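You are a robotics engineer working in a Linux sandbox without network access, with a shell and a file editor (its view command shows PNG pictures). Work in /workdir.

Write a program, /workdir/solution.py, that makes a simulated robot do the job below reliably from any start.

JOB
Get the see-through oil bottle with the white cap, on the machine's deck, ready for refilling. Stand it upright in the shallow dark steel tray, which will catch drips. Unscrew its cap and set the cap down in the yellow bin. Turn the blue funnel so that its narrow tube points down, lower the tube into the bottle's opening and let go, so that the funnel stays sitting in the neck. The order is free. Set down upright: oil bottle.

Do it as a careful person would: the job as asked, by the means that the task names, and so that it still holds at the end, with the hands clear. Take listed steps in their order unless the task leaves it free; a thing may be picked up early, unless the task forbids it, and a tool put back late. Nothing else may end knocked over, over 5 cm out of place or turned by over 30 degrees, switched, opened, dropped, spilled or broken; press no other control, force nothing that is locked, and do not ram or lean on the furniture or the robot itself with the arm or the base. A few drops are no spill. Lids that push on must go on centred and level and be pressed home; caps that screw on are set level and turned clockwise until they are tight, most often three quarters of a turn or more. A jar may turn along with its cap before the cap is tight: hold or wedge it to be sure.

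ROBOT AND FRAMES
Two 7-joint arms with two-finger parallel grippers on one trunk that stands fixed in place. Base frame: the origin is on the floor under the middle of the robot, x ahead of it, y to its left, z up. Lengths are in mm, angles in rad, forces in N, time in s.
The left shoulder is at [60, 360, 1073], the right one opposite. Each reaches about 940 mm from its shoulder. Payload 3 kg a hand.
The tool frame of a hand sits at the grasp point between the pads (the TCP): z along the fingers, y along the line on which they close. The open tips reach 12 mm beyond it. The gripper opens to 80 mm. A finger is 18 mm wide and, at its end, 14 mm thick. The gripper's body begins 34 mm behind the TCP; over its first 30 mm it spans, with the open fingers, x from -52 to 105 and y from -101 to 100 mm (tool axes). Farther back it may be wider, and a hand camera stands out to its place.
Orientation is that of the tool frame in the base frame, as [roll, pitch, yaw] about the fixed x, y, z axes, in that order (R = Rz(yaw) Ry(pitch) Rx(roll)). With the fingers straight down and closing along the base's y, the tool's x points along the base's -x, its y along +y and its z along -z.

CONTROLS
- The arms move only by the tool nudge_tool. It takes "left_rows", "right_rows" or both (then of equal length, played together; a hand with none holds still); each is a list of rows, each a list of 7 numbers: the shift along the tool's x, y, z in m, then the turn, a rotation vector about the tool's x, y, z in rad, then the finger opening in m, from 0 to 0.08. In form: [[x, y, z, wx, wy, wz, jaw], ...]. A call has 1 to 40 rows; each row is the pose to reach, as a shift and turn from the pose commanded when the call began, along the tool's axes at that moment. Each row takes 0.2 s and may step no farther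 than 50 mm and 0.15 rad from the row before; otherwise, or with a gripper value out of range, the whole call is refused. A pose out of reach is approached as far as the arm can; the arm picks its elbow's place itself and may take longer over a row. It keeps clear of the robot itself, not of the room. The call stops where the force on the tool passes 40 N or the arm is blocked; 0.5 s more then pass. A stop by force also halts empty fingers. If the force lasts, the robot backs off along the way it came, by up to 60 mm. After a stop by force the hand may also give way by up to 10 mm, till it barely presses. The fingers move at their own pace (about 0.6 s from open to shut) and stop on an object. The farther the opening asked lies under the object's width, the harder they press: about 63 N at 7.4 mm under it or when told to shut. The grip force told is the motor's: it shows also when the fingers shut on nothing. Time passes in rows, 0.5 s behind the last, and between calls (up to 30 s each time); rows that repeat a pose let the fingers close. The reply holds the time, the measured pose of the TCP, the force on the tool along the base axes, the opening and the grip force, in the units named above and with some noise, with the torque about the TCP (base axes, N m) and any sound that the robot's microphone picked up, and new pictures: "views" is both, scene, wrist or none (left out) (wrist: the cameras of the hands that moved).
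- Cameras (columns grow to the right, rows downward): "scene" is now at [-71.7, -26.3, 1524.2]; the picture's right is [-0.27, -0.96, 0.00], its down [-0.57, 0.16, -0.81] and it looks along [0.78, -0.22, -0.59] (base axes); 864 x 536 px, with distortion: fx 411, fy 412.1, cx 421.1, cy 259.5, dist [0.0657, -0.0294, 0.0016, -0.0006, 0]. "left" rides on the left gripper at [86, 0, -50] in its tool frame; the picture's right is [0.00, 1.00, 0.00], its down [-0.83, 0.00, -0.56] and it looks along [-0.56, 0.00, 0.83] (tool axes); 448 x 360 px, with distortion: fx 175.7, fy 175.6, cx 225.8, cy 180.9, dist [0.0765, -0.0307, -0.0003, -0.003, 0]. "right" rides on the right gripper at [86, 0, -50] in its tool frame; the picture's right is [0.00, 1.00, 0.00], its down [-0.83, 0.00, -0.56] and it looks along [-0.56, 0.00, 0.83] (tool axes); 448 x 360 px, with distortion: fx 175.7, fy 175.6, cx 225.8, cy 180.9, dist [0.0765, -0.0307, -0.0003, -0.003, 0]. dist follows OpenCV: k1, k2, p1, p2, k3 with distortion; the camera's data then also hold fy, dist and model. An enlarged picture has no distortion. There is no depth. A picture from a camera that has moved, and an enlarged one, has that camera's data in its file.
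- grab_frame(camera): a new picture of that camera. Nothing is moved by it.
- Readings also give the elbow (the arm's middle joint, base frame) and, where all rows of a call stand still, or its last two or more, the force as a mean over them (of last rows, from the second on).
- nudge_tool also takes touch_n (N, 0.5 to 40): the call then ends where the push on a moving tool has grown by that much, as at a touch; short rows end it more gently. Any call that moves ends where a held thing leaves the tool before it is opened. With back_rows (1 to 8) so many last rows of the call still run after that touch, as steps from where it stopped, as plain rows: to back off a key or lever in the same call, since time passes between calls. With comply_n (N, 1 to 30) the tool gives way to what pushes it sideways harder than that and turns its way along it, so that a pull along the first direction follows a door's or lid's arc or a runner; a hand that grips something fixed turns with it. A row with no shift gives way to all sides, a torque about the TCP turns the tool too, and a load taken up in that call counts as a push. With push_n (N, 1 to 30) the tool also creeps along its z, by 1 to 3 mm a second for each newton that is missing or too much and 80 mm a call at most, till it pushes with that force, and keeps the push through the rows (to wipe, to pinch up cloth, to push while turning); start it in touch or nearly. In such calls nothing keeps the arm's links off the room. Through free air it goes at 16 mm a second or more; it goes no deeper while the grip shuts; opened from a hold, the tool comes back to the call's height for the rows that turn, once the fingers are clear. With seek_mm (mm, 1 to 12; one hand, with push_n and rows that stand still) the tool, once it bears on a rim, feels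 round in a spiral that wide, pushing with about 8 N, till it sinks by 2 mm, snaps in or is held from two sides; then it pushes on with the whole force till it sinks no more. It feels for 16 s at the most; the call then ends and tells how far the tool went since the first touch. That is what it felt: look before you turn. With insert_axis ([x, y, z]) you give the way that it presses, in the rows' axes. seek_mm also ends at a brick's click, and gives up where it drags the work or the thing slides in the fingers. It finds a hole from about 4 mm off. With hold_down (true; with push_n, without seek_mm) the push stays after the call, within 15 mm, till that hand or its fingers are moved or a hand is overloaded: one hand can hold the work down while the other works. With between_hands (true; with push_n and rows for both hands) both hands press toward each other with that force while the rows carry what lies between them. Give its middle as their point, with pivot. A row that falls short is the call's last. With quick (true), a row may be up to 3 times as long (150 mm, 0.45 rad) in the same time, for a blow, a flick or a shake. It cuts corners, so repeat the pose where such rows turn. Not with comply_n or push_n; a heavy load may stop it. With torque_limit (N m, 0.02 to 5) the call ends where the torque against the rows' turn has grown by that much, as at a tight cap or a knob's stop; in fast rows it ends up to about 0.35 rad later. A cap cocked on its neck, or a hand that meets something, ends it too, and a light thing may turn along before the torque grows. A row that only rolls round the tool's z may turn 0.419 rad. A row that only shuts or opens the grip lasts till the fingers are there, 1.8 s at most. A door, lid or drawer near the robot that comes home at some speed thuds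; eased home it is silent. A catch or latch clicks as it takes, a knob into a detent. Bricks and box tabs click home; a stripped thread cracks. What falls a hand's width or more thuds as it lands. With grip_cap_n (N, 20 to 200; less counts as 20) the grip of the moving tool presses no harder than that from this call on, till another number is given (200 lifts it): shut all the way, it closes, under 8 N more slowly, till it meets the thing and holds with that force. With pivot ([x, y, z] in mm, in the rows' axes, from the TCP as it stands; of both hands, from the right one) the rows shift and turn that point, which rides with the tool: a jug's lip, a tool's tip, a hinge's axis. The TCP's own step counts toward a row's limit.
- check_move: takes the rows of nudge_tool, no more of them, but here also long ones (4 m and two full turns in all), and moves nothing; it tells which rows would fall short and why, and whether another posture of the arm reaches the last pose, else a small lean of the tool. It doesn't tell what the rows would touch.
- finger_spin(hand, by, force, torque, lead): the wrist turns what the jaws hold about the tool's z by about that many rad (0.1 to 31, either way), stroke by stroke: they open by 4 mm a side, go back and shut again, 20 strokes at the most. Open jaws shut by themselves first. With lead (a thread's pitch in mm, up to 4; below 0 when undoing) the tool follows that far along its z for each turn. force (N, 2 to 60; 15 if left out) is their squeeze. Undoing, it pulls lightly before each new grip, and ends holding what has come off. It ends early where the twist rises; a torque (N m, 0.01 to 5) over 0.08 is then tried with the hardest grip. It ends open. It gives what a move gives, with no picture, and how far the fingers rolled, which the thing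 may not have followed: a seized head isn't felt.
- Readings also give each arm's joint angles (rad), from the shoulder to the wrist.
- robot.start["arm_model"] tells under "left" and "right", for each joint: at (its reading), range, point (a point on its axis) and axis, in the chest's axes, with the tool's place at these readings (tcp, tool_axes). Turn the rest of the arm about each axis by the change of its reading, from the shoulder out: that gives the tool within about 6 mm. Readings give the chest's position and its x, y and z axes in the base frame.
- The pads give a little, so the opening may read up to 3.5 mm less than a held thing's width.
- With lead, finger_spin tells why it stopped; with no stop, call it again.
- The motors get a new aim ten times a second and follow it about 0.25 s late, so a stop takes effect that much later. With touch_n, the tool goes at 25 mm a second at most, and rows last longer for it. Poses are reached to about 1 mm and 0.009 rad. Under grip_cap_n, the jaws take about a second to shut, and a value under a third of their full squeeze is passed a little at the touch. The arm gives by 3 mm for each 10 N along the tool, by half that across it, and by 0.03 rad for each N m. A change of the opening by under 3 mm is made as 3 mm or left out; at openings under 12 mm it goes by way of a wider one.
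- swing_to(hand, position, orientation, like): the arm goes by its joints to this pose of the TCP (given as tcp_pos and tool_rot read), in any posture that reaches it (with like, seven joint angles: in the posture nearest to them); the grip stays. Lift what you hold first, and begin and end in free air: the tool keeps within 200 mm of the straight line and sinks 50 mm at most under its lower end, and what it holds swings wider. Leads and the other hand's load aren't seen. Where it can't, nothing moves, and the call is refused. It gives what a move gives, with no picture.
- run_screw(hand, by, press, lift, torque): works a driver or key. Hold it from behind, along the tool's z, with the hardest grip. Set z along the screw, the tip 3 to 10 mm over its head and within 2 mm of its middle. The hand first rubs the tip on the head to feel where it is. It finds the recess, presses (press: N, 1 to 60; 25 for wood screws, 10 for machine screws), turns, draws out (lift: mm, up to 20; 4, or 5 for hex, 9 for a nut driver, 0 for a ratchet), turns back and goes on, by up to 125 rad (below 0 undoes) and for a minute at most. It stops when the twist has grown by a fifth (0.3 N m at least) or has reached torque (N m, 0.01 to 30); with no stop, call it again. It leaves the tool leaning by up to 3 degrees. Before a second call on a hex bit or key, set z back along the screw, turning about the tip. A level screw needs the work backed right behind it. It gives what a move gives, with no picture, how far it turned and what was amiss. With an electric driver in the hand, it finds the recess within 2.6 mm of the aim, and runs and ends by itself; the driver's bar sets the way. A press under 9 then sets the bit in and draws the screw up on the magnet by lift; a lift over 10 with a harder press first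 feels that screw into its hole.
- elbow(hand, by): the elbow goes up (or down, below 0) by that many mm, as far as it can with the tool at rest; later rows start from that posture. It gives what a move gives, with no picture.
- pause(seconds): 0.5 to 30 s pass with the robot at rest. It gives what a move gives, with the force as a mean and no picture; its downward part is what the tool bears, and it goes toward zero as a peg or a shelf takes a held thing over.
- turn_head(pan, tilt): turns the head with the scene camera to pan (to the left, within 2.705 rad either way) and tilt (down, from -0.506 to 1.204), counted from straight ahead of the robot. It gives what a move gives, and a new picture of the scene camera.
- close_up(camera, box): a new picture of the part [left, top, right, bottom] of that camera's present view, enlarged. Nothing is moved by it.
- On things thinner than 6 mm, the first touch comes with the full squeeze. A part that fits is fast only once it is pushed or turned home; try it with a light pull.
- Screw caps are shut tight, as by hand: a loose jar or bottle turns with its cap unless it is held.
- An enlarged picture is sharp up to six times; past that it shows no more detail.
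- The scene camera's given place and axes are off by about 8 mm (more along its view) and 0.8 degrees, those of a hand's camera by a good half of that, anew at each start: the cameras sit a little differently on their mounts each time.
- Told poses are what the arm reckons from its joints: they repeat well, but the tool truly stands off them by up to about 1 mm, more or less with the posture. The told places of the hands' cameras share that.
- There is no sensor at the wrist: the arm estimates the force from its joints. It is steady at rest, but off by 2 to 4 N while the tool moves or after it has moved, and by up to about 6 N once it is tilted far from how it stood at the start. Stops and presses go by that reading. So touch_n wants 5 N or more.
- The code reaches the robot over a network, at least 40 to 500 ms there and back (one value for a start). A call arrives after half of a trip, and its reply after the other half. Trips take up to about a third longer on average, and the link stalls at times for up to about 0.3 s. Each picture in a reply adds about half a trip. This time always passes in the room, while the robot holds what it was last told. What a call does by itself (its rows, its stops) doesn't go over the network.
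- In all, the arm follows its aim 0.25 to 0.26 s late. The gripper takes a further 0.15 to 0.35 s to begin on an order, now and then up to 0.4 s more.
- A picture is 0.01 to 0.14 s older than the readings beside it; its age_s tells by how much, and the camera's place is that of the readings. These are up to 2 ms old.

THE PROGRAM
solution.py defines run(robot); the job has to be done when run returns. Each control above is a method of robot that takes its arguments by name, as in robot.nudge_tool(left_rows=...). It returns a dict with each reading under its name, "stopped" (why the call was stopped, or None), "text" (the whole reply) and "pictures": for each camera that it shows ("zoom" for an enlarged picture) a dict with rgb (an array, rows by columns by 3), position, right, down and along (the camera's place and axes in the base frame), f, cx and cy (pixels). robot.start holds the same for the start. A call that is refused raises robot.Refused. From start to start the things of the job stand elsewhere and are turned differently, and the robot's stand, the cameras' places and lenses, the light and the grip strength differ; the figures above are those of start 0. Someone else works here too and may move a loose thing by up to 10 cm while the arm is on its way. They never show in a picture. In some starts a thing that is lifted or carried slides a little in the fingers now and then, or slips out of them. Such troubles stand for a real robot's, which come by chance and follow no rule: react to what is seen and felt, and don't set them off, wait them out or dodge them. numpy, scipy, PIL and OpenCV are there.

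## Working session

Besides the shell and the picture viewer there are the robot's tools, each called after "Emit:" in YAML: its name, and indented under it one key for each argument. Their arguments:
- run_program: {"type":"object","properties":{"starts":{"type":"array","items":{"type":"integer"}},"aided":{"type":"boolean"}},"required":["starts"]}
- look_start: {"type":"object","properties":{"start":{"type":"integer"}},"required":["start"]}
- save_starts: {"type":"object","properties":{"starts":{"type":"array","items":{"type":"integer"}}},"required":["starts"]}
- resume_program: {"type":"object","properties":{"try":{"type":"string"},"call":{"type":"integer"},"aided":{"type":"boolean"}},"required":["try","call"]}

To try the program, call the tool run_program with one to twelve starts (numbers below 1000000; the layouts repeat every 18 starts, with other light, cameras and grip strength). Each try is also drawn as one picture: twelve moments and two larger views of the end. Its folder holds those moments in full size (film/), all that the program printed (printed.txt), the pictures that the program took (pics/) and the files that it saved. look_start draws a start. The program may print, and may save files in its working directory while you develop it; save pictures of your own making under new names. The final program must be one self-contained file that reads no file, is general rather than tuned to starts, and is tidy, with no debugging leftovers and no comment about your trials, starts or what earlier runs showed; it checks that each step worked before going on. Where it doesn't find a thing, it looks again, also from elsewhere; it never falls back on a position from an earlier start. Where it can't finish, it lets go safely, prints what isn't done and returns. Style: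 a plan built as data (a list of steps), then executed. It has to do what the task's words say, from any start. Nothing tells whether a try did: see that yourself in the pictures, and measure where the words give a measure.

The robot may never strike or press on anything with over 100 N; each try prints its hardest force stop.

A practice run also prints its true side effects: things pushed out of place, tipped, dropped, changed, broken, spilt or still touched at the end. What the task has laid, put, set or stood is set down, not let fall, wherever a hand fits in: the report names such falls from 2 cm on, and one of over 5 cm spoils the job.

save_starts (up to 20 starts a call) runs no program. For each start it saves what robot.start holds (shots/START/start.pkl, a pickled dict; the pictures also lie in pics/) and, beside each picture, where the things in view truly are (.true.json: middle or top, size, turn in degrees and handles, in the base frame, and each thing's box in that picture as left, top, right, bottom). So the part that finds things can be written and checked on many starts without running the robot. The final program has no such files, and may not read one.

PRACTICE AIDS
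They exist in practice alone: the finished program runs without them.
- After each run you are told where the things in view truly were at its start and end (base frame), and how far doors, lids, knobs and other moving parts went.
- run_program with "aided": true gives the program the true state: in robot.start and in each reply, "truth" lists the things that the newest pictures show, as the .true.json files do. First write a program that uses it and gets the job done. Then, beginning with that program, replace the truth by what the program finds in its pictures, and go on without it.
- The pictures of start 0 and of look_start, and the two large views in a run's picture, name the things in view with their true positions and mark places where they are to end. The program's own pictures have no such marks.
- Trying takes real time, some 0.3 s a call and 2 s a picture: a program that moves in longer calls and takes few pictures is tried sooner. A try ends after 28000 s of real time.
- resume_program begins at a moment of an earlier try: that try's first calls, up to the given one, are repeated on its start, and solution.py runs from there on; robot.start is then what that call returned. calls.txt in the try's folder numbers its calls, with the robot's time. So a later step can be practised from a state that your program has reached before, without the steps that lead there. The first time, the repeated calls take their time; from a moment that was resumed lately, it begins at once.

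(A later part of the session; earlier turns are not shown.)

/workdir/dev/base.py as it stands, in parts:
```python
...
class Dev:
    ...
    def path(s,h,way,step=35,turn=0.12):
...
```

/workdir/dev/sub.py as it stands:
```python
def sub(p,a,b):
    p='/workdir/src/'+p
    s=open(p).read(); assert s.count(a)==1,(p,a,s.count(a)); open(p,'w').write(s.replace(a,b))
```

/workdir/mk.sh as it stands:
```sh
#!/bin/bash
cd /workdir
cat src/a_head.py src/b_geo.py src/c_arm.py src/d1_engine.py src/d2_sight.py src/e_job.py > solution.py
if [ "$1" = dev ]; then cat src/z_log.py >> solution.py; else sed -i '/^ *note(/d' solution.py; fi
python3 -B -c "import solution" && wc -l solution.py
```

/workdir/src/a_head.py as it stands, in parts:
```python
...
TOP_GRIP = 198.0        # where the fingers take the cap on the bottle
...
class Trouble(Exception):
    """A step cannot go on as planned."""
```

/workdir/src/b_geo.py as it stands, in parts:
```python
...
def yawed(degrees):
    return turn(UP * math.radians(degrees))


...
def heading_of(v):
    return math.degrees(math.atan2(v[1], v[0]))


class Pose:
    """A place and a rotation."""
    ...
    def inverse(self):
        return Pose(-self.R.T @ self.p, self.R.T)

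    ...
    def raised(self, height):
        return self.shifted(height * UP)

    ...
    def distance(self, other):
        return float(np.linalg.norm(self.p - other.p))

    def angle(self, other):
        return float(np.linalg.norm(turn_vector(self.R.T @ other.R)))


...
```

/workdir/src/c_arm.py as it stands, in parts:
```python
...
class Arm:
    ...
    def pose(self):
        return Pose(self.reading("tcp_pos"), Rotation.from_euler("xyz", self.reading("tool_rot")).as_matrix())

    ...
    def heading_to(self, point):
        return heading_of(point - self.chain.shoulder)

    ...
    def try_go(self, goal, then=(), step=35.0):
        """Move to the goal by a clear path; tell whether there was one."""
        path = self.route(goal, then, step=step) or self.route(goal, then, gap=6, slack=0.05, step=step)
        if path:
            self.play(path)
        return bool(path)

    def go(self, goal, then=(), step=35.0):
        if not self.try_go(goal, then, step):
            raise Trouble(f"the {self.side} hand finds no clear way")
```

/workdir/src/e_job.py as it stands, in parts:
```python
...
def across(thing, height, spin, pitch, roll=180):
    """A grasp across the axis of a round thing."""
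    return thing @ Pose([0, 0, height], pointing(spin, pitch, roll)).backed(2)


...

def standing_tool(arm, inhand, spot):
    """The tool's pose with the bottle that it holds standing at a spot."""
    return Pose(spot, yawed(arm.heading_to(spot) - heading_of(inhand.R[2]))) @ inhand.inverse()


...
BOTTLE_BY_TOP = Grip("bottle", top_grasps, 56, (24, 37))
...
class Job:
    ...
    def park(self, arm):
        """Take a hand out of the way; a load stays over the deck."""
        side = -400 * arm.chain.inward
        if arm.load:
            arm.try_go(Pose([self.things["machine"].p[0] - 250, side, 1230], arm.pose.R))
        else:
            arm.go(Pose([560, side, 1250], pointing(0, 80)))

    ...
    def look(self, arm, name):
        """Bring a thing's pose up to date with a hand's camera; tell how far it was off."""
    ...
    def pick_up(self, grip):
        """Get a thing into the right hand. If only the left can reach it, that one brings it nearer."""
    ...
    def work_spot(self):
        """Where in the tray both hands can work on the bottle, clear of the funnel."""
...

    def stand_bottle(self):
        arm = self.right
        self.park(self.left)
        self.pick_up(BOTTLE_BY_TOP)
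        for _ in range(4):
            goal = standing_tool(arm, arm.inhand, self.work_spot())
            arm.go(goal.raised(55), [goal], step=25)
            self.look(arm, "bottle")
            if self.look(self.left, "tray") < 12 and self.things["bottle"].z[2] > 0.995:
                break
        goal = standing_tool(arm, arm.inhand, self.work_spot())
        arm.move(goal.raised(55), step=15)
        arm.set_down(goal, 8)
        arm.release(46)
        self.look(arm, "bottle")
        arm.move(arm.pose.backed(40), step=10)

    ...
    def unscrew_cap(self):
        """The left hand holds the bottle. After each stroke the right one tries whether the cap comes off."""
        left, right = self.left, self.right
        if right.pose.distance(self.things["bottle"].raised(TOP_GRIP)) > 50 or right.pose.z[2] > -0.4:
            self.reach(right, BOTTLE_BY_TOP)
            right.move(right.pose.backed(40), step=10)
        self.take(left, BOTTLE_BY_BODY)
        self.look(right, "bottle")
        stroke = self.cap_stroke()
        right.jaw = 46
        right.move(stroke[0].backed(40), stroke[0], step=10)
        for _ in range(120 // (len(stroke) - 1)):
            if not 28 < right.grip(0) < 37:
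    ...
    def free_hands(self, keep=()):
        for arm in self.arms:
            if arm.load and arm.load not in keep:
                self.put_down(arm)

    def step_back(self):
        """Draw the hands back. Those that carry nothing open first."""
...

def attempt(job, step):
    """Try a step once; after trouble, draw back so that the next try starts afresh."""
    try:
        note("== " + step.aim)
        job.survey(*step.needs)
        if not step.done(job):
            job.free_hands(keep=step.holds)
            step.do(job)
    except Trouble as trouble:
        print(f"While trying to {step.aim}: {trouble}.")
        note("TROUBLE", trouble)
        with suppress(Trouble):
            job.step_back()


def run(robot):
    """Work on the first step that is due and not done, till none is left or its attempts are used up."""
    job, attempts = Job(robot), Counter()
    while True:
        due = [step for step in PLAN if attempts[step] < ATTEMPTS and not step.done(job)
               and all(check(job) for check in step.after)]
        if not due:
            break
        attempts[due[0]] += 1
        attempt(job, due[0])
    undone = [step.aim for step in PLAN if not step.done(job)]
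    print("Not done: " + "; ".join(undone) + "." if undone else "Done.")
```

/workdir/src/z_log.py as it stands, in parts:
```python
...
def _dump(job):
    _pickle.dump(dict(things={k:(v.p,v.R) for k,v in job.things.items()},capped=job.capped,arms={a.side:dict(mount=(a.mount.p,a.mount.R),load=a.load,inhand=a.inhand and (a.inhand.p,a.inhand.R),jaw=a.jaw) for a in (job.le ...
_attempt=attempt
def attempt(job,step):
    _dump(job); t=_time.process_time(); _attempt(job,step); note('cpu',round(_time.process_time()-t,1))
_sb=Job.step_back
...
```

```bash
cd /workdir; cat > /tmp/e2.py <<'E'
import sys; sys.path.insert(0,'dev')
from sub import sub
f='e_job.py'
sub(f,'''def standing_tool(arm, inhand, spot):
    """The tool's pose with the bottle that it holds standing at a spot."""
    return Pose(spot, yawed(arm.heading_to(spot) - heading_of(inhand.R[2]))) @ inhand.inverse()
''','''def standing_tool(arm, inhand, spot, aside=0):
    """The tool's pose with the bottle that it holds standing at a spot."""
    return Pose(spot, yawed(arm.heading_to(spot) + aside - heading_of(inhand.R[2]))) @ inhand.inverse()
''')
sub(f,'''    def stand_bottle(self):
        arm = self.right
        self.park(self.left)
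        self.pick_up(BOTTLE_BY_TOP)
        for _ in range(4):
            goal = standing_tool(arm, arm.inhand, self.work_spot())
            arm.go(goal.raised(55), [goal], step=25)
            self.look(arm, "bottle")
            if self.look(self.left, "tray") < 12 and self.things["bottle"].z[2] > 0.995:
                break
        goal = standing_tool(arm, arm.inhand, self.work_spot())
''','''    def go_over_tray(self):
        """Take the bottle over the tray; tell how far the hand had to turn aside for that."""
        arm = self.right
        for aside in (0, -25, 25, -50, 50):
            goal = standing_tool(arm, arm.inhand, self.work_spot(), aside)
            if arm.try_go(goal.raised(55), [goal], step=25):
                return aside
        raise Trouble("the right hand cannot bring the bottle over the tray")

    def stand_bottle(self):
        arm = self.right
        self.park(self.left)
        self.pick_up(BOTTLE_BY_TOP)
        for _ in range(4):
            aside = self.go_over_tray()
            self.look(arm, "bottle")
            if self.look(self.left, "tray") < 12 and self.things["bottle"].z[2] > 0.995:
                break
        goal = standing_tool(arm, arm.inhand, self.work_spot(), aside)
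''')
sub(f,'''        if right.pose.distance(self.things["bottle"].raised(TOP_GRIP)) > 50 or right.pose.z[2] > -0.4:
''','''        bottle = Pose(self.things["bottle"].p)
        handy = across(bottle, TOP_GRIP, right.heading_to(bottle.p), 45)
        if right.pose.distance(handy) > 50 or right.pose.angle(handy) > 0.5:
''')
sub(f,'''def attempt(job, step):
    """Try a step once; after trouble, draw back so that the next try starts afresh."""''','''def attempt(job, step, count):
    """Try a step once. After trouble, draw back; every other time, also put down what is in hand."""''')
sub(f,'''            job.step_back()


def run''','''            job.step_back()
            if count % 2 == 0:
                job.free_hands()


def run''')
sub(f,'attempt(job, due[0])','attempt(job, due[0], attempts[due[0]])')
sub('z_log.py','''def attempt(job,step):
    _dump(job); t=_time.process_time(); _attempt(job,step);''','''def attempt(job,step,count):
    _dump(job); t=_time.process_time(); _attempt(job,step,count);''')
E
python3 /tmp/e2.py; ./mk.sh dev; cat > dev/queue.txt <<'E'

bottle r -180 -250 20 -60 90
bottle r -200 -150 20 60 90
bottle r -180 -200 20 -50 0
E
cat dev/queue.txt
```

```text
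1472 solution.py

bottle r -180 -250 20 -60 90
bottle r -200 -150 20 60 90
bottle r -180 -200 20 -50 0
```

Emit:
run_program:
  starts: [201,212,213,214]
  aided: true

```text
start 201: the program ran to its end; ended at 419 s after 189 calls; force stops 0; side effects: none; picture: runs/028_start201/film.png
truly, at the start (base frame, mm): lube oil bottle middle [889.0, -321.0, 959.0], turned -75.0 degrees; purge tray middle [838.0, 87.0, 880.0], turned -85.0 degrees; yellow regrind bin middle [727.0, -504.0, 910.0], turned -37.0 degrees; funnel middle [760.0, -120.0, 922.0], turned -90.0 degrees; oil bottle top [889.0, -321.0, 864.0], turned -75.0 degrees; lube oil bottle cap middle [889.0, -321.0, 1053.0], turned -75.0 degrees
truly, at the end (base frame, mm): lube oil bottle middle [792.0, 51.0, 963.0], turned -48.0 degrees; purge tray middle [838.0, 87.0, 880.0], turned -85.0 degrees; yellow regrind bin middle [727.0, -504.0, 910.0], turned -37.0 degrees; funnel middle [792.0, 61.0, 1070.0], turned 91.0 degrees; oil bottle top [792.0, 51.0, 868.0], turned -48.0 degrees; work gloves middle [768.0, 398.0, 873.0], turned -85.0 degrees
truly, parts that move: injection unit slides from 0 (shut) to 240 (open) mm: 0 at the start, 0 to 0 on the way, 0 at the end
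While trying to set the cap down in the bin: the cap has slipped out of the right hand.
While trying to set the cap down in the bin: the cap has slipped out of the right hand.
While trying to set the cap down in the bin: the left hand has no room to grip the cap.
While trying to set the cap down in the bin: the left hand has no room to grip the cap.
While trying to set the cap down in the bin: the left hand has no room to grip the cap.
Not done: set the cap down in the bin.

start 212: the program ran to its end; ended at 382 s after 92 calls; force stops 0; side effects: oil bottle tipped; picture: runs/028_start212/film.png
truly, at the start (base frame, mm): lube oil bottle middle [810.0, -251.0, 959.0], turned 126.0 degrees; purge tray middle [890.0, 100.0, 880.0], turned 0.0 degrees; yellow regrind bin middle [919.0, -591.0, 910.0], turned -45.0 degrees; funnel middle [860.0, -120.0, 922.0], turned -90.0 degrees; oil bottle top [810.0, -251.0, 864.0], turned 126.0 degrees; lube oil bottle cap middle [810.0, -251.0, 1053.0], turned 126.0 degrees
truly, at the end (base frame, mm): lube oil bottle middle [676.0, -225.0, 36.0], turned 176.0 degrees; purge tray middle [890.0, 100.0, 880.0], turned 0.0 degrees; yellow regrind bin middle [919.0, -591.0, 910.0], turned -45.0 degrees; funnel middle [888.0, -118.0, 922.0], turned -83.0 degrees; oil bottle top [669.0, -320.0, 36.0], turned 176.0 degrees
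While trying to stand the bottle in the tray: the bottle has slipped out of the right hand.
While trying to stand the bottle in the tray: cannot find the bottle.
While trying to stand the bottle in the tray: cannot find the bottle.
While trying to stand the bottle in the tray: cannot find the bottle.
While trying to stand the bottle in the tray: the left hand has no room to grip the bottle.
Not done: stand the bottle in the tray; unscrew the cap; set the cap down in the bin; turn the funnel over; seat the funnel in the neck.

start 213: the program ran to its end; ended at 297 s after 136 calls; force stops 0; side effects: none; picture: runs/028_start213/film.png
truly, at the start (base frame, mm): lube oil bottle middle [888.0, -201.0, 959.0], turned -73.0 degrees; purge tray middle [840.0, 150.0, 880.0], turned 0.0 degrees; yellow regrind bin middle [916.0, -460.0, 910.0], turned 8.0 degrees; funnel middle [746.0, -148.0, 922.0], turned 89.0 degrees; oil bottle top [888.0, -201.0, 864.0], turned -73.0 degrees; lube oil bottle cap middle [888.0, -201.0, 1053.0], turned -73.0 degrees
truly, at the end (base frame, mm): lube oil bottle middle [800.0, 51.0, 963.0], turned -56.0 degrees; purge tray middle [840.0, 150.0, 880.0], turned 0.0 degrees; yellow regrind bin middle [916.0, -460.0, 910.0], turned 8.0 degrees; funnel middle [807.0, 44.0, 1070.0], turned -44.0 degrees; oil bottle top [800.0, 51.0, 868.0], turned -56.0 degrees
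truly, parts that move: injection unit slides from 0 (shut) to 240 (open) mm: 0 at the start, 0 to 0 on the way, 0 at the end
While trying to stand the bottle in the tray: x.
Done.

start 214: the program ran to its end; ended at 169 s after 69 calls; force stops 0; side effects: oil bottle tipped; picture: runs/028_start214/film.png
truly, at the start (base frame, mm): lube oil bottle middle [925.0, -218.0, 959.0], turned 98.0 degrees; purge tray middle [808.0, 179.0, 880.0], turned -86.0 degrees; yellow regrind bin middle [837.0, -448.0, 910.0], turned 54.0 degrees; funnel middle [778.0, -155.0, 922.0], turned 89.0 degrees; oil bottle top [925.0, -218.0, 864.0], turned 98.0 degrees
truly, at the end (base frame, mm): lube oil bottle middle [715.0, -327.0, 896.0], turned 173.0 degrees; purge tray middle [808.0, 179.0, 880.0], turned -86.0 degrees; yellow regrind bin middle [837.0, -448.0, 910.0], turned 54.0 degrees; funnel middle [778.0, -155.0, 922.0], turned 89.0 degrees; oil bottle top [724.0, -233.0, 896.0], turned 173.0 degrees; lube oil bottle cap middle [706.0, -421.0, 896.0], turned 173.0 degrees; work gloves middle [768.0, 498.0, 873.0], turned -85.0 degrees
truly, parts that move: injection unit slides from 0 (shut) to 240 (open) mm: 0 at the start, 0 to 0 on the way, 0 at the end
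While trying to stand the bottle in the tray: the bottle has slipped out of the right hand.
While trying to stand the bottle in the tray: the left hand has no room to grip the bottle.
While trying to stand the bottle in the tray: the left hand has no room to grip the bottle.
While trying to stand the bottle in the tray: the left hand has no room to grip the bottle.
While trying to stand the bottle in the tray: the left hand has no room to grip the bottle.
Not done: stand the bottle in the tray; unscrew the cap; set the cap down in the bin; turn the funnel over; seat the funnel in the neck.
```

```bash
cd /workdir; awk '/== unscrew/{f=1} /== turn the/{f=0} f' runs/028_start201/log.txt | cut -c1-230 | sed 's/ q\[[^]]*\]//'
```

```text
== unscrew the cap
39 l t110.0 n22 [762.3 129.6 961.9] F[-1.2 3.7 1.8] w79.8/0.2
   40 see bottle x1 ok q1.04/0.00 n1 [792.2  52.  864. ] tilt 0.3 yaw 31 err [0.8 1.2 0. ] dtilt 0.3
41 l t112.4 n3 [775.7 96.1 957.9] F[0.7 2.4 -0.6] w79.8/0.0
42 l t114.7 n8 [788.6 59.6 956.3] F[-0.1 3.7 2.1] w79.8/0.0
   43 see bottle x1 ok q1.06/0.00 n1 [791.5  50.6 863.7] tilt 0.3 yaw 31 err [ 0.1 -0.2 -0.4] dtilt 0.3
44 l t117.0 n4 [788.6 60.0 956.4] F[-0.7 2.8 1.8] w70.5/66.0
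   45 see bottle x1 ok q0.77/0.37 n6 [791.5  50.6 863.7] tilt 0.3 yaw 31 err [-0.9 -0.2 -0.4] dtilt 0.3
46 r t119.8 n7 [789.9 49.8 1063.5] F[-1.6 -0.7 -0.2] w46.2/0.0
47 r t121.7 n4 [789.8 50.2 1063.2] F[-1.0 -0.3 -0.5] w32.4/66.3
48 r t124.4 n10 [790.8 49.1 1063.8] F[4.4 0.8 3.7] w32.4/66.6
49 r t125.7 n3 [791.3 49.4 1067.0] F[1.0 0.3 -8.1] w32.4/66.3
      * lube oil bottle [792.0, 51.0, 966.0] -46.0 0
      * lube oil bottle cap [792.0, 52.0, 1061.0] 8.0 0
50 r t126.6 n1 [790.7 49.5 1064.0] F[1.6 0.5 0.5] w32.4/66.0
      * lube oil bottle [792.0, 51.0, 963.0] -46.0 0
      * lube oil bottle cap [792.0, 52.0, 1058.0] 7.0 0
51 r t128.3 n4 [790.7 49.9 1062.8] F[-0.3 0.1 1.7] w46.5/0.1
52 r t131.0 n10 [790.1 49.7 1063.6] F[-0.4 1.8 -0.8] w46.5/0.0
53 r t132.9 n4 [789.9 50.2 1063.5] F[-0.9 3.4 -1.5] w32.4/65.8
54 r t135.6 n10 [790.9 49.0 1064.3] F[2.2 0.0 3.1] w32.4/66.1
55 r t136.9 n3 [791.6 49.6 1067.2] F[1.0 -0.5 -9.1] w32.4/65.9
      * lube oil bottle [793.0, 51.0, 966.0] -46.0 0
      * lube oil bottle cap [792.0, 52.0, 1062.0] 62.0 0
56 r t137.8 n1 [791.2 48.8 1064.1] F[0.4 0.1 0.3] w32.4/65.7
      * lube oil bottle [792.0, 51.0, 963.0] -46.0 0
      * lube oil bottle cap [792.0, 51.0, 1059.0] 62.0 0
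57 r t139.7 n4 [790.9 48.9 1063.4] F[0.2 0.6 1.3] w46.5/0.2
58 r t142.5 n10 [790.2 50.4 1063.9] F[-0.1 0.0 -0.6] w46.5/0.0
59 r t144.4 n4 [790.2 50.6 1063.6] F[-0.1 0.6 -0.3] w32.4/65.5
60 r t147.2 n10 [790.9 48.9 1064.3] F[2.1 1.1 3.8] w32.4/65.7
61 r t148.4 n3 [791.1 49.8 1067.1] F[2.8 0.0 -8.9] w32.4/65.6
      * lube oil bottle [792.0, 51.0, 966.0] -47.0 1
      * lube oil bottle cap [792.0, 52.0, 1062.0] 113.0 0
62 r t150.1 n1 [791.0 49.4 1064.2] F[3.1 -0.2 6.1] w32.4/66.0
      * lube oil bottle [792.0, 51.0, 963.0] -47.0 0
      * lube oil bottle cap [792.0, 51.0, 1059.0] 113.0 0
63 r t153.2 n4 [791.0 49.5 1065.3] F[2.8 -0.3 1.3] w46.5/0.1
64 r t155.9 n10 [790.9 49.4 1061.0] F[0.0 0.5 -0.7] w46.5/0.1
65 r t157.8 n4 [789.9 49.8 1061.0] F[-0.6 2.2 -0.6] w32.4/65.5
66 r t160.5 n10 [790.4 48.6 1061.7] F[2.2 0.8 3.7] w32.4/65.7
67 r t161.8 n3 [791.1 48.9 1064.4] F[2.2 1.0 -6.9] w32.4/66.0
      * lube oil bottle [793.0, 51.0, 966.0] -47.0 0
      * lube oil bottle cap [792.0, 51.0, 1063.0] 167.0 0
68 r t162.7 n1 [790.9 48.9 1061.6] F[2.3 0.7 -0.1] w32.4/65.4
      * lube oil bottle [792.0, 51.0, 963.0] -47.0 0
      * lube oil bottle cap [792.0, 51.0, 1060.0] 167.0 0
69 r t165.0 n4 [790.9 49.0 1060.7] F[0.7 0.0 1.6] w46.2/0.1
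70 r t167.8 n10 [790.4 50.4 1063.4] F[-0.3 0.1 -0.9] w46.2/0.1
71 r t169.7 n4 [790.4 50.4 1063.6] F[-0.2 0.3 -0.1] w32.4/65.4
72 r t172.4 n10 [791.1 49.0 1064.3] F[1.9 1.2 3.8] w32.4/65.3
73 r t173.7 n3 [791.5 49.6 1066.9] F[0.7 0.7 -8.8] w32.4/65.0
      * lube oil bottle [793.0, 51.0, 966.0] -47.0 0
      * lube oil bottle cap [793.0, 52.0, 1063.0] -139.0 0
74 r t174.6 n1 [791.1 49.7 1064.1] F[0.9 -0.4 0.4] w32.4/65.7
      * lube oil bottle [792.0, 51.0, 963.0] -47.0 0
75 r t176.5 n4 [790.8 48.9 1063.0] F[-0.3 -0.2 0.7] w46.2/0.0
76 r t179.3 n10 [789.9 50.4 1063.3] F[-0.6 0.3 -0.3] w46.2/0.0
77 r t181.2 n4 [789.8 50.6 1063.2] F[0.0 0.0 -1.2] w32.4/65.9
78 r t183.9 n10 [790.8 49.1 1063.7] F[0.7 -0.2 0.2] w32.4/66.2
79 r t185.2 n3 [790.9 49.5 1069.9] F[0.1 -0.1 1.0] w32.4/65.4
      * lube oil bottle cap [792.0, 52.0, 1067.0] -85.0 0
80 r t187.3 n7 [790.9 49.3 1091.3] F[0.9 0.4 -1.3] w32.4/66.1
      * lube oil bottle cap [792.0, 52.0, 1088.0] -85.0 0
81 r t188.6 n2 [778.8 43.1 1129.9] F[-0.8 -0.2 0.2] w32.4/66.3
      * lube oil bottle cap [780.0, 45.0, 1127.0] -85.0 0
82 l t190.5 n4 [788.6 60.0 956.1] F[0.9 3.5 2.5] w80.1/0.1
83 l t192.8 n8 [762.8 130.1 961.5] F[-0.4 4.7 1.7] w80.1/0.2
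   84 see bottle x1 ok q1.06/0.00 n1 [793.1  51.1 863.9] tilt 0.3 yaw 31 err [ 0.7  0.3 -0.1] dtilt 0.3
85 l t198.5 n22 [558.8 400.9 1249.1] F[-0.2 2.2 0.5] w80.1/0.1
cpu 1.2
== set the cap down in the bin
86 r t211.3 n24 [787.8 -360.5 1057.0] F[-1.0 -0.8 0.5] w0.0/44.8 >> heard: thud stopped in row 18 (right hand): the held thing left the tool; the commanded pose is now the measured one
      * lube oil bottle cap [844.0, -321.0, 871.0] 49.0 7
TROUBLE the cap has slipped out of the right hand
87 r t213.2 n4 [787.4 -360.2 1056.7] F[-1.3 -0.1 0.5] w8.1/0.1
      * lube oil bottle cap [844.0, -321.0, 868.0] 48.0 0
88 r t214.9 n4 [787.4 -360.2 1056.6] F[-1.2 -0.2 0.5] w20.1/0.2
89 r t216.8 n4 [787.4 -360.2 1056.6] F[-1.2 -0.1 0.5] w32.1/0.0
90 r t218.7 n4 [787.4 -360.2 1056.7] F[-1.3 -0.1 0.6] w44.1/0.1
91 l t220.2 n4 [559.2 401.2 1248.3] F[-2.3 1.4 0.2] w80.1/0.2
92 r t223.0 n10 [559.7 -400.5 1250.1] F[-0.9 -0.1 -1.9] w44.1/0.0
93 l t223.9 n1 [559.5 399.9 1250.3] F[-0.4 0.9 -0.1] w80.1/0.0
cpu 8.8
== set the cap down in the bin
94 r t226.8 n11 [743.4 -466.4 1011.8] F[-0.9 -0.1 1.1] w44.1/0.0
   95 see bin x1 ok q1.09/0.00 n1 [ 727.3 -503.9  861.6] tilt 0.0 yaw 143 err [0.3 0.1 1.6] dtilt 0.0
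   95 see cap x1 NO q0.21/0.15 n4 [ 727.7 -436.3  872. ] tilt 0.0 yaw 0 err [-116.3 -115.3    4. ] dtilt 0.0
   95 see cap x1 NO q0.29/0.27 n5 [ 731.3 -433.6  877.2] tilt 89.5 yaw 52 err [-112.7 -112.6    9.2] dtilt 89.5
96 r t229.5 n2 [745.8 -465.1 1072.9] F[-0.2 1.1 -0.7] w44.1/0.2
   97 see bin x1 ok q1.11/0.00 n1 [ 728.2 -503.4  861.2] tilt 0.0 yaw 143 err [1.2 0.6 1.2] dtilt 0.0
   97 see cap x1 NO q0.24/0.20 n5 [ 727.6 -434.2  872. ] tilt 0.0 yaw 0 err [-116.4 -113.2    4. ] dtilt 0.0
   97 see cap x1 NO q0.39/0.33 n5 [ 758.7 -595.7  876.9] tilt 90.3 yaw -40 err [ -85.3 -274.7    8.9] dtilt 90.3
98 r t234.0 n11 [691.1 -400.7 1248.9] F[0.8 -0.3 0.2] w44.1/0.0
100 r t236.6 n8 [689.7 -128.6 1250.0] F[-1.5 0.5 -0.1] w44.1/0.0
102 l t240.1 n8 [689.0 170.6 1249.0] F[-0.8 1.5 -1.6] w80.1/0.1
   103 see cap x3 ok q0.87/0.38 n15 [ 846.3 -323.6  868. ] tilt 0.0 yaw 0 err [ 2.3 -2.6  0. ] dtilt 0.0
104 r t247.0 n11 [815.3 -324.9 964.0] F[0.2 0.6 0.4] w51.9/0.1
   105 see cap x1 ok q0.99/0.00 n1 [ 846.8 -319.8  868.1] tilt 0.0 yaw 0 err [2.8 1.2 0.1] dtilt 0.0
106 r t250.2 n5 [829.8 -319.6 911.3] F[-0.8 0.5 0.7] w51.9/0.0
107 r t252.5 n8 [846.9 -319.9 876.6] F[0.2 -1.9 0.3] w51.9/0.0
   108 see cap x1 ok q0.89/0.37 n6 [ 844.7 -320.4  868.5] tilt 0.0 yaw 0 err [0.7 0.6 0.5] dtilt 0.0
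109 r t255.0 n4 [846.8 -320.1 876.5] F[0.2 -1.7 0.3] w32.4/65.8
110 r t256.1 n2 [846.6 -320.4 886.2] F[-0.1 -2.0 -0.1] w32.4/65.9
      * lube oil bottle cap [844.0, -320.0, 878.0] 48.0 0
111 r t258.1 n5 [846.2 -320.2 930.8] F[-1.0 -0.6 0.5] w32.4/66.2
      * lube oil bottle cap [844.0, -320.0, 922.0] 48.0 0
112 r t270.3 n23 [841.7 -324.4 1129.9] F[-0.9 -1.3 -0.8] w0.0/46.4 >> heard: thud stopped in row 7 (right hand): the held thing left the tool; the commanded pose is now the measured one
      * lube oil bottle cap [976.0, -340.0, 868.0] 32.0 0
TROUBLE the cap has slipped out of the right hand
113 r t272.2 n4 [841.7 -324.5 1130.4] F[-1.0 -1.2 -0.9] w8.1/0.1
114 r t274.0 n4 [841.7 -324.5 1130.3] F[-1.2 -1.1 -1.0] w20.1/0.1
115 r t275.7 n4 [841.7 -324.5 1130.4] F[-1.1 -1.3 -0.9] w32.1/0.1
116 r t277.6 n4 [841.7 -324.5 1130.3] F[-1.1 -1.3 -0.9] w44.1/0.0
117 l t279.9 n4 [689.0 169.3 1248.1] F[-3.4 3.2 -0.6] w80.1/0.0
118 r t282.6 n10 [559.8 -400.6 1249.5] F[-0.1 0.2 0.6] w44.1/0.0
119 l t285.0 n8 [559.6 399.7 1250.1] F[-0.9 0.6 -0.2] w80.1/0.1
cpu 17.7
== set the cap down in the bin
120 r t288.0 n11 [746.2 -466.0 1013.2] F[-0.3 1.4 0.0] w44.1/0.1
   121 see bin x1 ok q1.09/0.00 n1 [ 727.3 -504.   861.4] tilt 0.0 yaw 143 err [ 0.3 -0.   1.4] dtilt 0.0
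   121 see cap x1 NO q0.24/0.16 n5 [ 727.7 -436.3  872. ] tilt 0.0 yaw 0 err [-248.3  -96.3    4. ] dtilt 0.0
   121 see cap x1 NO q0.32/0.31 n5 [ 821.9 -507.4  877.1] tilt 90.5 yaw -35 err [-154.1 -167.4    9.1] dtilt 90.5
122 r t291.0 n2 [745.3 -465.2 1072.4] F[-0.9 -0.5 1.3] w44.1/0.1
   123 see bin x1 ok q1.11/0.00 n1 [ 728.  -503.4  861.1] tilt 0.0 yaw 143 err [1.  0.6 1.1] dtilt 0.0
   123 see cap x1 NO q0.25/0.21 n5 [ 728.4 -435.3  872. ] tilt 0.0 yaw 0 err [-247.6  -95.3    4. ] dtilt 0.0
   123 see cap x1 NO q0.38/0.33 n5 [ 751.4 -597.4  877. ] tilt 89.9 yaw 50 err [-224.6 -257.4    9. ] dtilt 89.9
124 r t295.6 n11 [689.7 -399.2 1250.4] F[-0.1 -0.6 1.8] w44.1/0.2
126 r t299.0 n8 [689.3 -131.7 1248.4] F[0.1 -0.1 0.2] w44.1/0.2
128 l t301.8 n8 [691.0 170.0 1249.5] F[-1.9 2.8 -0.1] w80.1/0.1
   129 see cap x3 ok q0.87/0.37 n15 [ 978.9 -342.8  868. ] tilt 0.0 yaw 0 err [ 2.9 -2.8  0. ] dtilt 0.0
130 r t307.8 n9 [560.2 -397.8 1249.8] F[-0.1 -0.1 0.8] w44.1/0.0
TROUBLE the left hand has no room to grip the cap
131 r t311.0 n4 [560.1 -397.8 1249.8] F[-1.2 0.2 1.4] w57.9/0.0
132 l t312.5 n4 [690.4 170.9 1249.7] F[-2.0 2.5 -0.9] w80.1/0.1
133 r t313.4 n1 [560.2 -400.2 1249.6] F[-0.8 0.4 0.9] w57.9/0.2
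134 l t315.8 n8 [560.5 399.1 1249.8] F[-1.5 1.3 0.3] w80.1/0.1
cpu 7.1
== set the cap down in the bin
135 r t317.9 n1 [559.5 -399.8 1249.9] F[-2.7 -1.9 0.1] w57.9/0.0
TROUBLE the left hand has no room to grip the cap
136 r t321.0 n4 [559.7 -399.7 1249.7] F[-3.0 -2.1 0.4] w72.0/0.0
137 l t322.5 n4 [560.7 399.4 1249.9] F[-1.0 1.4 -1.5] w80.1/0.0
138 r t323.4 n1 [559.7 -399.7 1249.8] F[-3.4 -2.4 0.2] w72.0/0.1
139 l t324.4 n1 [559.9 400.6 1249.9] F[-0.8 1.8 -1.2] w80.1/0.0
cpu 2.7
== set the cap down in the bin
140 r t326.4 n1 [559.5 -399.8 1250.9] F[-3.0 -2.2 0.7] w72.0/0.0
TROUBLE the left hand has no room to grip the cap
141 r t329.5 n4 [560.5 -399.6 1251.0] F[-2.7 -1.8 -0.3] w80.1/0.0
142 l t331.0 n4 [560.0 400.6 1249.9] F[-0.8 1.9 -1.2] w80.1/0.0
143 r t331.9 n1 [559.5 -400.1 1250.0] F[-3.2 -1.9 -0.8] w80.1/0.1
144 l t332.8 n1 [560.0 400.4 1249.9] F[-1.2 1.5 -1.4] w80.1/0.0
cpu 2.4
```

View /workdir/runs/028_start201/film.png

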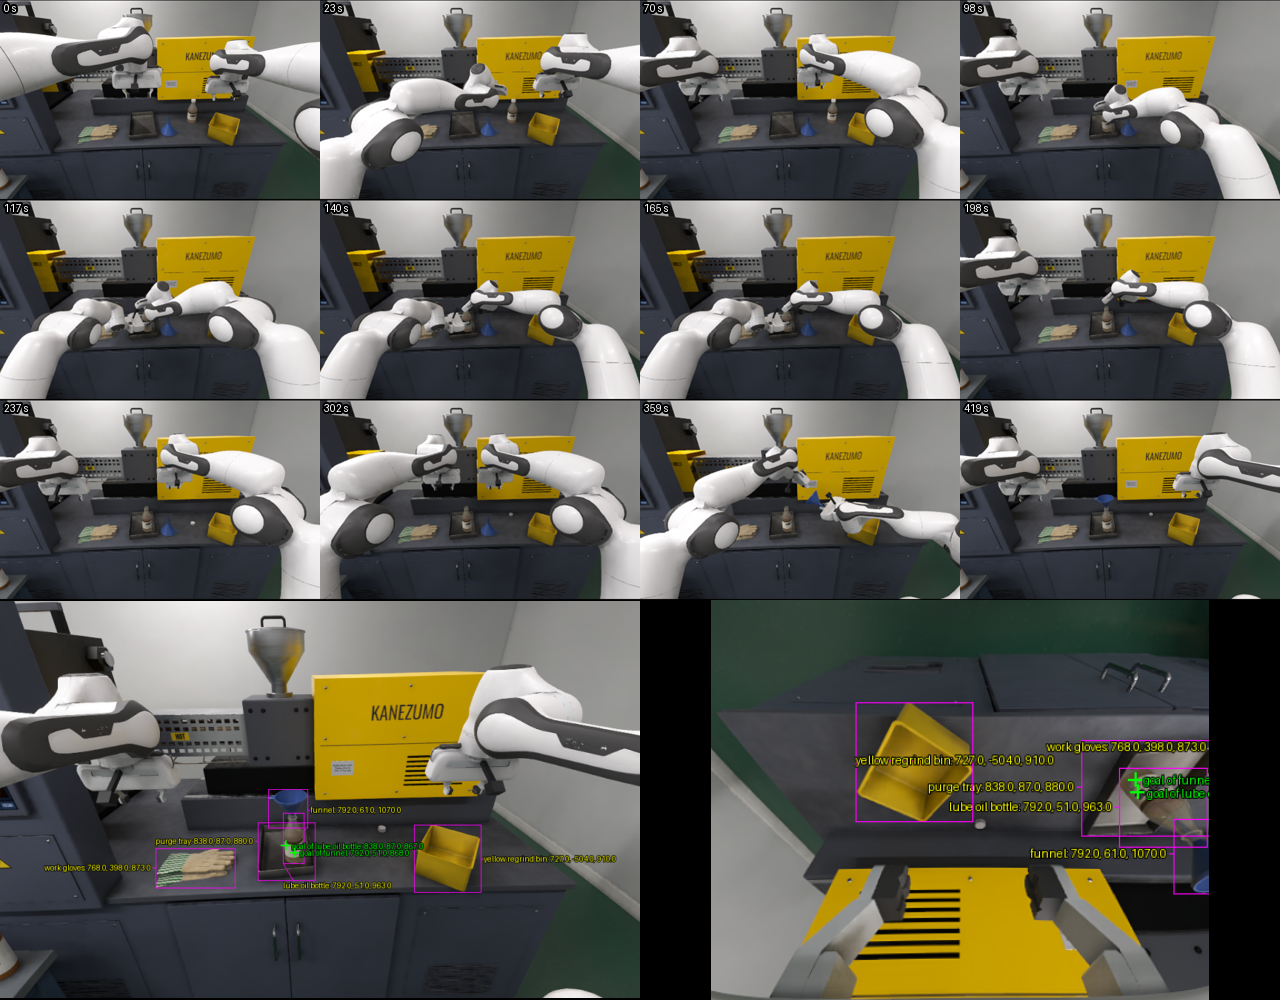

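```bash
cd /workdir; grep -E "see bottle|PROV|\* lube oil bottle \[|cpu" runs/028_start212/log.txt | cut -c1-150; grep -E "see bottle|PROV|\* lube oil bottle \[|cpu" runs/028_start214/log.txt | cut -c1-150; cat dev/st.py
```

```text
      * lube oil bottle [810.0, -251.0, 959.0] 126.0 0
cpu 3.2
   19 see bottle x3 ok q0.85/0.31 n15 [ 812.1 -252.8  860. ] tilt 0.0 yaw 0 err [ 2.1 -1.8 -0. ] dtilt 0.0
   22 see bottle x1 ok q1.08/0.00 n1 [ 809.4 -251.3  860.3] tilt 0.0 yaw 0 err [-0.6 -0.3  0.3] dtilt 0.0
   25 see bottle x1 ok q1.08/0.00 n1 [ 810.1 -251.5  860. ] tilt 0.0 yaw 0 err [ 0.1 -0.5  0. ] dtilt 0.0
      * lube oil bottle [811.0, -251.0, 968.0] 126.0 0
      * lube oil bottle [810.0, -251.0, 1014.0] 127.0 0
      * lube oil bottle [823.0, -163.0, 960.0] 146.0 59
PROVOKED DROP
      * lube oil bottle [780.0, -147.0, 904.0] 6.0 85
      * lube oil bottle [676.0, -225.0, 36.0] 176.0 90
cpu 43.0
   44 see bottle x3 NO q0.57/0.45 n30 [1010.4  255.6  898.2] tilt 92.4 yaw 82 err [337.7 381.7 858. ] dtilt 2.4
   46 see bottle x3 NO q0.53/0.49 n30 [1011.7  252.6  895.7] tilt 91.5 yaw 101 err [339.7 378.7 857.1] dtilt 1.5
   48 see bottle x3 NO q0.53/0.49 n30 [754.5 160.4 888.8] tilt 97.3 yaw 68 err [ 85.4 287.4 840.1] dtilt 7.3
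cpu 56.4
   58 see bottle x3 NO q0.54/0.52 n30 [1008.6  209.8  900.9] tilt 87.1 yaw -114 err [327.6 336.  869.8] dtilt -2.9
   60 see bottle x3 NO q0.46/0.46 n30 [753.5 271.3 893.6] tilt 95.8 yaw -92 err [ 72.3 594.6 847.7] dtilt 5.8
   62 see bottle x3 NO q0.51/0.50 n30 [1009.2  245.6  897. ] tilt 86.8 yaw -90 err [330.7 371.8 866.6] dtilt -3.2
cpu 59.9
   72 see bottle x3 NO q0.48/0.46 n30 [ 924.4 -482.6  893.2] tilt 90.0 yaw 142 err [ 177.5 -326.7  857.3] dtilt -0.0
   74 see bottle x3 NO q0.51/0.51 n30 [754.   20.8 888.9] tilt 96.2 yaw -72 err [ 86.7 343.9 842.3] dtilt 6.2
   76 see bottle x3 NO q0.49/0.47 n30 [753.2  55.2 892.5] tilt 97.3 yaw -82 err [ 84.5 378.2 843.8] dtilt 7.3
cpu 60.3
   86 see bottle x3 ok q0.60/0.60 n30 [1009.9  254.1  896.1] tilt 92.7 yaw 85 err [339.1 380.4 855.4] dtilt 2.7 BAD
cpu 21.4
      * lube oil bottle [925.0, -218.0, 959.0] 98.0 0
cpu 3.7
   19 see bottle x3 ok q0.95/0.35 n15 [ 924.8 -218.9  860.3] tilt 0.0 yaw 0 err [-0.2 -0.9  0.3] dtilt 0.0
   22 see bottle x1 ok q1.12/0.00 n1 [ 923.4 -218.   860.6] tilt 0.0 yaw 0 err [-1.6 -0.   0.6] dtilt 0.0
   25 see bottle x1 ok q1.11/0.00 n1 [ 924.6 -218.2  860.3] tilt 0.0 yaw 0 err [-0.4 -0.2  0.3] dtilt 0.0
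      * lube oil bottle [925.0, -218.0, 969.0] 98.0 0
      * lube oil bottle [865.0, -217.0, 1014.0] 98.0 0
      * lube oil bottle [723.0, -295.0, 960.0] 105.0 60
PROVOKED DROP
      * lube oil bottle [715.0, -327.0, 896.0] 173.0 90
cpu 47.0
   45 see bottle x3 ok q0.92/0.45 n30 [ 725.6 -229.1  897.8] tilt 90.7 yaw 92 err [ 1.6 -0.7  0.7] dtilt 0.7
cpu 21.9
cpu 1.8
cpu 1.9
cpu 1.9
"""load a state dump into a Job with a fake robot"""
import pickle, sys, numpy as np
sys.path.insert(0,'/workdir')
import solution as S
from solution import *
class Fake:
    class Refused(Exception): pass
    def __init__(s,start): s.start=start
def job_from(path):
    d=pickle.load(open(path,'rb'))
    import os
    d0=pickle.load(open(os.path.join(os.path.dirname(path),'s000.pkl'),'rb'))
    job=S.Job(Fake(d0['readings']))
    job.link.readings.update(d['readings'])
    job.things.update({k:Pose(*v) for k,v in d['things'].items()})
    job.capped=d['capped']
    for a in (job.left,job.right):
        e=d['arms'][a.side]; a.mount=Pose(*e['mount']); a.load=e['load']; a.inhand=e['inhand'] and Pose(*e['inhand']); a.jaw=e['jaw']; a.aim=a.pose
    job.uncalibrated=[]
    return job
import glob, os, cv2
exec(open('/workdir/dev/off.py').read().split("def true_pose")[1].split("def hand_blinds")[0].join(["def true_pose",""]))
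NAMES={'bottle':'lube oil bottle','cap':'lube oil bottle cap','funnel':'funnel','tray':'purge tray','bin':'yellow regrind bin'}
def pic_of(run,n):
    """picture of call n with the run's calibrated mount"""
    f=glob.glob(f'/workdir/runs/{run}/v{n:03d}_*.pkl')[0]; d=pickle.load(open(f,'rb')); h='left' if '_left' in os.path.basename(f) else 'right'; l=d['last']
    st=pickle.load(open(sorted(glob.glob(f'/workdir/runs/{run}/s[0-9]*.pkl'))[-1],'rb'))
    tool=Pose(l[h+'_tcp_pos'],Rotation.from_euler('xyz',l[h+'_tool_rot']).as_matrix())
    p=Picture(d['pic'],tool@Pose(*st['arms'][h]['mount']),[tool(b) for b in (*fingers(l[h+'_gripper_width'],1.5),PALM+[3,0,1])])
    p.T={t['name']:t for t in l.get('truth',[])}; p.f_=f; p.tool=tool
    return p
def truth(p,name): return true_pose(name,{'T':p.T,'f':p.f_})
```

```bash
cd /workdir; for d in runs/027_*; do echo -n "$d: "; grep -E "^29 r" $d/log.txt | cut -c1-45 | tr '\n' ' '; grep -E "^28 r" $d/log.txt | cut -c1-45| tr '\n' ' '; grep -m1 "\* funnel" $d/log.txt;  done; for d in runs/027_*; do awk '/== set the cap/{f=1} /== turn the/{f=0} f' $d/log.txt | grep -E "^[0-9]+ r" | head -3 | cut -c1-45 | tr '\n' '|'; echo; done
```

```text
runs/027_start200: 29 r t85.3 n18 [749.9 99.8 1117.1] F[0.0 -0.1 28 r t80.9 n5 [938.4 -290.6 1115.0] F[0.2 -0.       * funnel [762.0, -88.0, 922.0] -30.0 0
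runs/027_start201: 29 r t91.5 n18 [789.8 49.5 1118.7] F[-0.1 -0. 28 r t86.8 n5 [885.4 -321.6 1114.5] F[-0.2 1.       * funnel [760.0, -120.0, 922.0] -90.0 0
runs/027_start202: 29 r t93.5 n20 [753.6 102.4 1119.2] F[-1.0 -0 28 r t88.2 n5 [747.7 -201.4 1114.5] F[0.0 1.1       * funnel [810.0, -70.0, 922.0] -90.0 0
runs/027_start203: 29 r t94.0 n14 [794.2 51.5 1118.8] F[-0.5 -1. 28 r t90.3 n5 [791.5 -277.5 1114.2] F[1.2 0.4       * funnel [945.0, -158.0, 922.0] -136.0 0
runs/027_start204: 29 r t87.2 n13 [785.7 44.3 1117.4] F[0.8 -1.7 28 r t83.9 n5 [764.7 -257.8 1114.4] F[3.0 -2.       * funnel [933.0, -173.0, 922.0] 4.0 0
runs/027_start205: 29 r t84.0 n16 [732.2 131.1 1120.1] F[-3.7 -1 28 r t80.0 n5 [673.1 -262.0 1114.7] F[-3.0 -2       * funnel [900.0, -158.0, 922.0] 94.0 0
runs/027_start206: 29 r t86.5 n11 [745.7 117.8 1117.8] F[-0.6 1. 28 r t83.5 n6 [887.5 -108.2 1114.8] F[-0.9 1.       * funnel [760.0, -70.0, 922.0] -90.0 0
runs/027_start207: 29 r t87.3 n7 [774.8 69.0 1118.7] F[0.6 2.0 - 28 r t85.1 n5 [690.6 -80.3 1115.8] F[-0.7 2.3       * funnel [877.0, -119.0, 922.0] -29.0 0
runs/027_start208: 29 r t83.4 n13 [731.7 140.9 1117.0] F[1.7 -1. 28 r t80.2 n5 [898.1 -132.6 1114.4] F[1.7 -1.       * funnel [760.0, -70.0, 922.0] -90.0 0
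runs/027_start209: 29 r t91.2 n31 [743.2 117.0 1120.6] F[2.3 -2. 28 r t83.5 n5 [741.0 -327.7 1114.2] F[-0.2 -1       * funnel [766.0, -135.0, 922.0] 118.0 0
runs/027_start210: 29 r t97.5 n21 [795.4 121.3 1120.9] F[-1.6 0. 28 r t92.0 n5 [946.4 -172.5 1113.7] F[-1.7 2.       * funnel [810.0, -20.0, 922.0] -90.0 0
runs/027_start211: 29 r t87.5 n17 [794.7 54.7 1119.4] F[-0.1 -1. 28 r t82.6 n5 [778.4 -367.5 1115.8] F[0.4 -0.       * funnel [941.0, -236.0, 922.0] 39.0 0
86 r t195.4 n24 [847.1 -422.4 1043.0] F[-0.4 |87 r t196.6 n3 [860.9 -486.6 1031.3] F[-0.4 1|89 r t197.9 n2 [870.8 -483.5 1000.3] F[-0.6 0|
56 r t159.3 n23 [784.6 -497.0 1042.9] F[-0.2 |57 r t160.2 n1 [787.6 -500.8 1033.8] F[0.8 -0|59 r t167.6 n2 [790.3 -498.0 1005.2] F[1.0 0.|
80 r t205.3 n18 [893.4 -384.4 1030.7] F[-1.0 |82 r t207.1 n2 [902.4 -381.8 999.2] F[0.7 -1.|83 r t212.5 n23 [902.3 -382.1 908.6] F[-0.8 -|
86 r t219.9 n16 [817.9 -495.0 1030.9] F[0.4 -|88 r t221.8 n2 [819.5 -491.5 999.8] F[-0.7 -0|89 r t227.4 n24 [819.8 -491.9 904.8] F[1.3 0.|
80 r t190.6 n15 [852.4 -475.8 1030.6] F[-1.4 |82 r t192.0 n2 [864.8 -472.2 998.9] F[-2.5 0.|83 r t197.2 n23 [863.9 -472.5 907.5] F[-1.2 0|
86 r t190.0 n18 [843.6 -449.8 1027.0] F[-0.6 |88 r t191.2 n1 [840.2 -450.4 998.0] F[-1.5 0.|89 r t196.3 n23 [841.4 -450.1 908.3] F[-1.0 0|
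80 r t189.9 n17 [796.5 -467.0 1030.8] F[-0.7 |82 r t191.2 n2 [794.3 -465.4 999.2] F[0.4 2.3|83 r t196.7 n24 [795.0 -464.7 905.5] F[-0.5 3|
80 r t199.0 n14 [786.4 -397.3 1035.6] F[-0.7 |82 r t200.7 n2 [789.1 -392.3 1004.2] F[-1.6 -|83 r t206.5 n25 [790.3 -391.7 905.2] F[-2.0 2|
92 r t201.7 n18 [733.7 -473.0 1033.2] F[-0.8 |94 r t202.8 n1 [735.1 -470.7 1003.4] F[-1.3 2|95 r t208.4 n25 [735.8 -471.2 906.5] F[-0.6 2|
80 r t201.7 n20 [729.6 -552.4 1030.7] F[0.6 -|82 r t203.1 n2 [729.6 -548.2 999.5] F[0.3 -1.|83 r t208.6 n24 [728.9 -549.1 904.1] F[0.7 -0|
86 r t224.8 n14 [821.8 -315.5 1029.8] F[-0.1 |88 r t226.7 n1 [822.2 -314.6 1000.1] F[0.3 -1|89 r t232.4 n24 [821.6 -313.9 908.3] F[0.3 -1|
86 r t192.7 n15 [939.6 -424.5 1030.1] F[0.6 -|88 r t194.0 n2 [948.1 -422.0 999.9] F[-1.0 -0|89 r t198.6 n20 [947.5 -421.7 922.2] F[-0.1 -|
```

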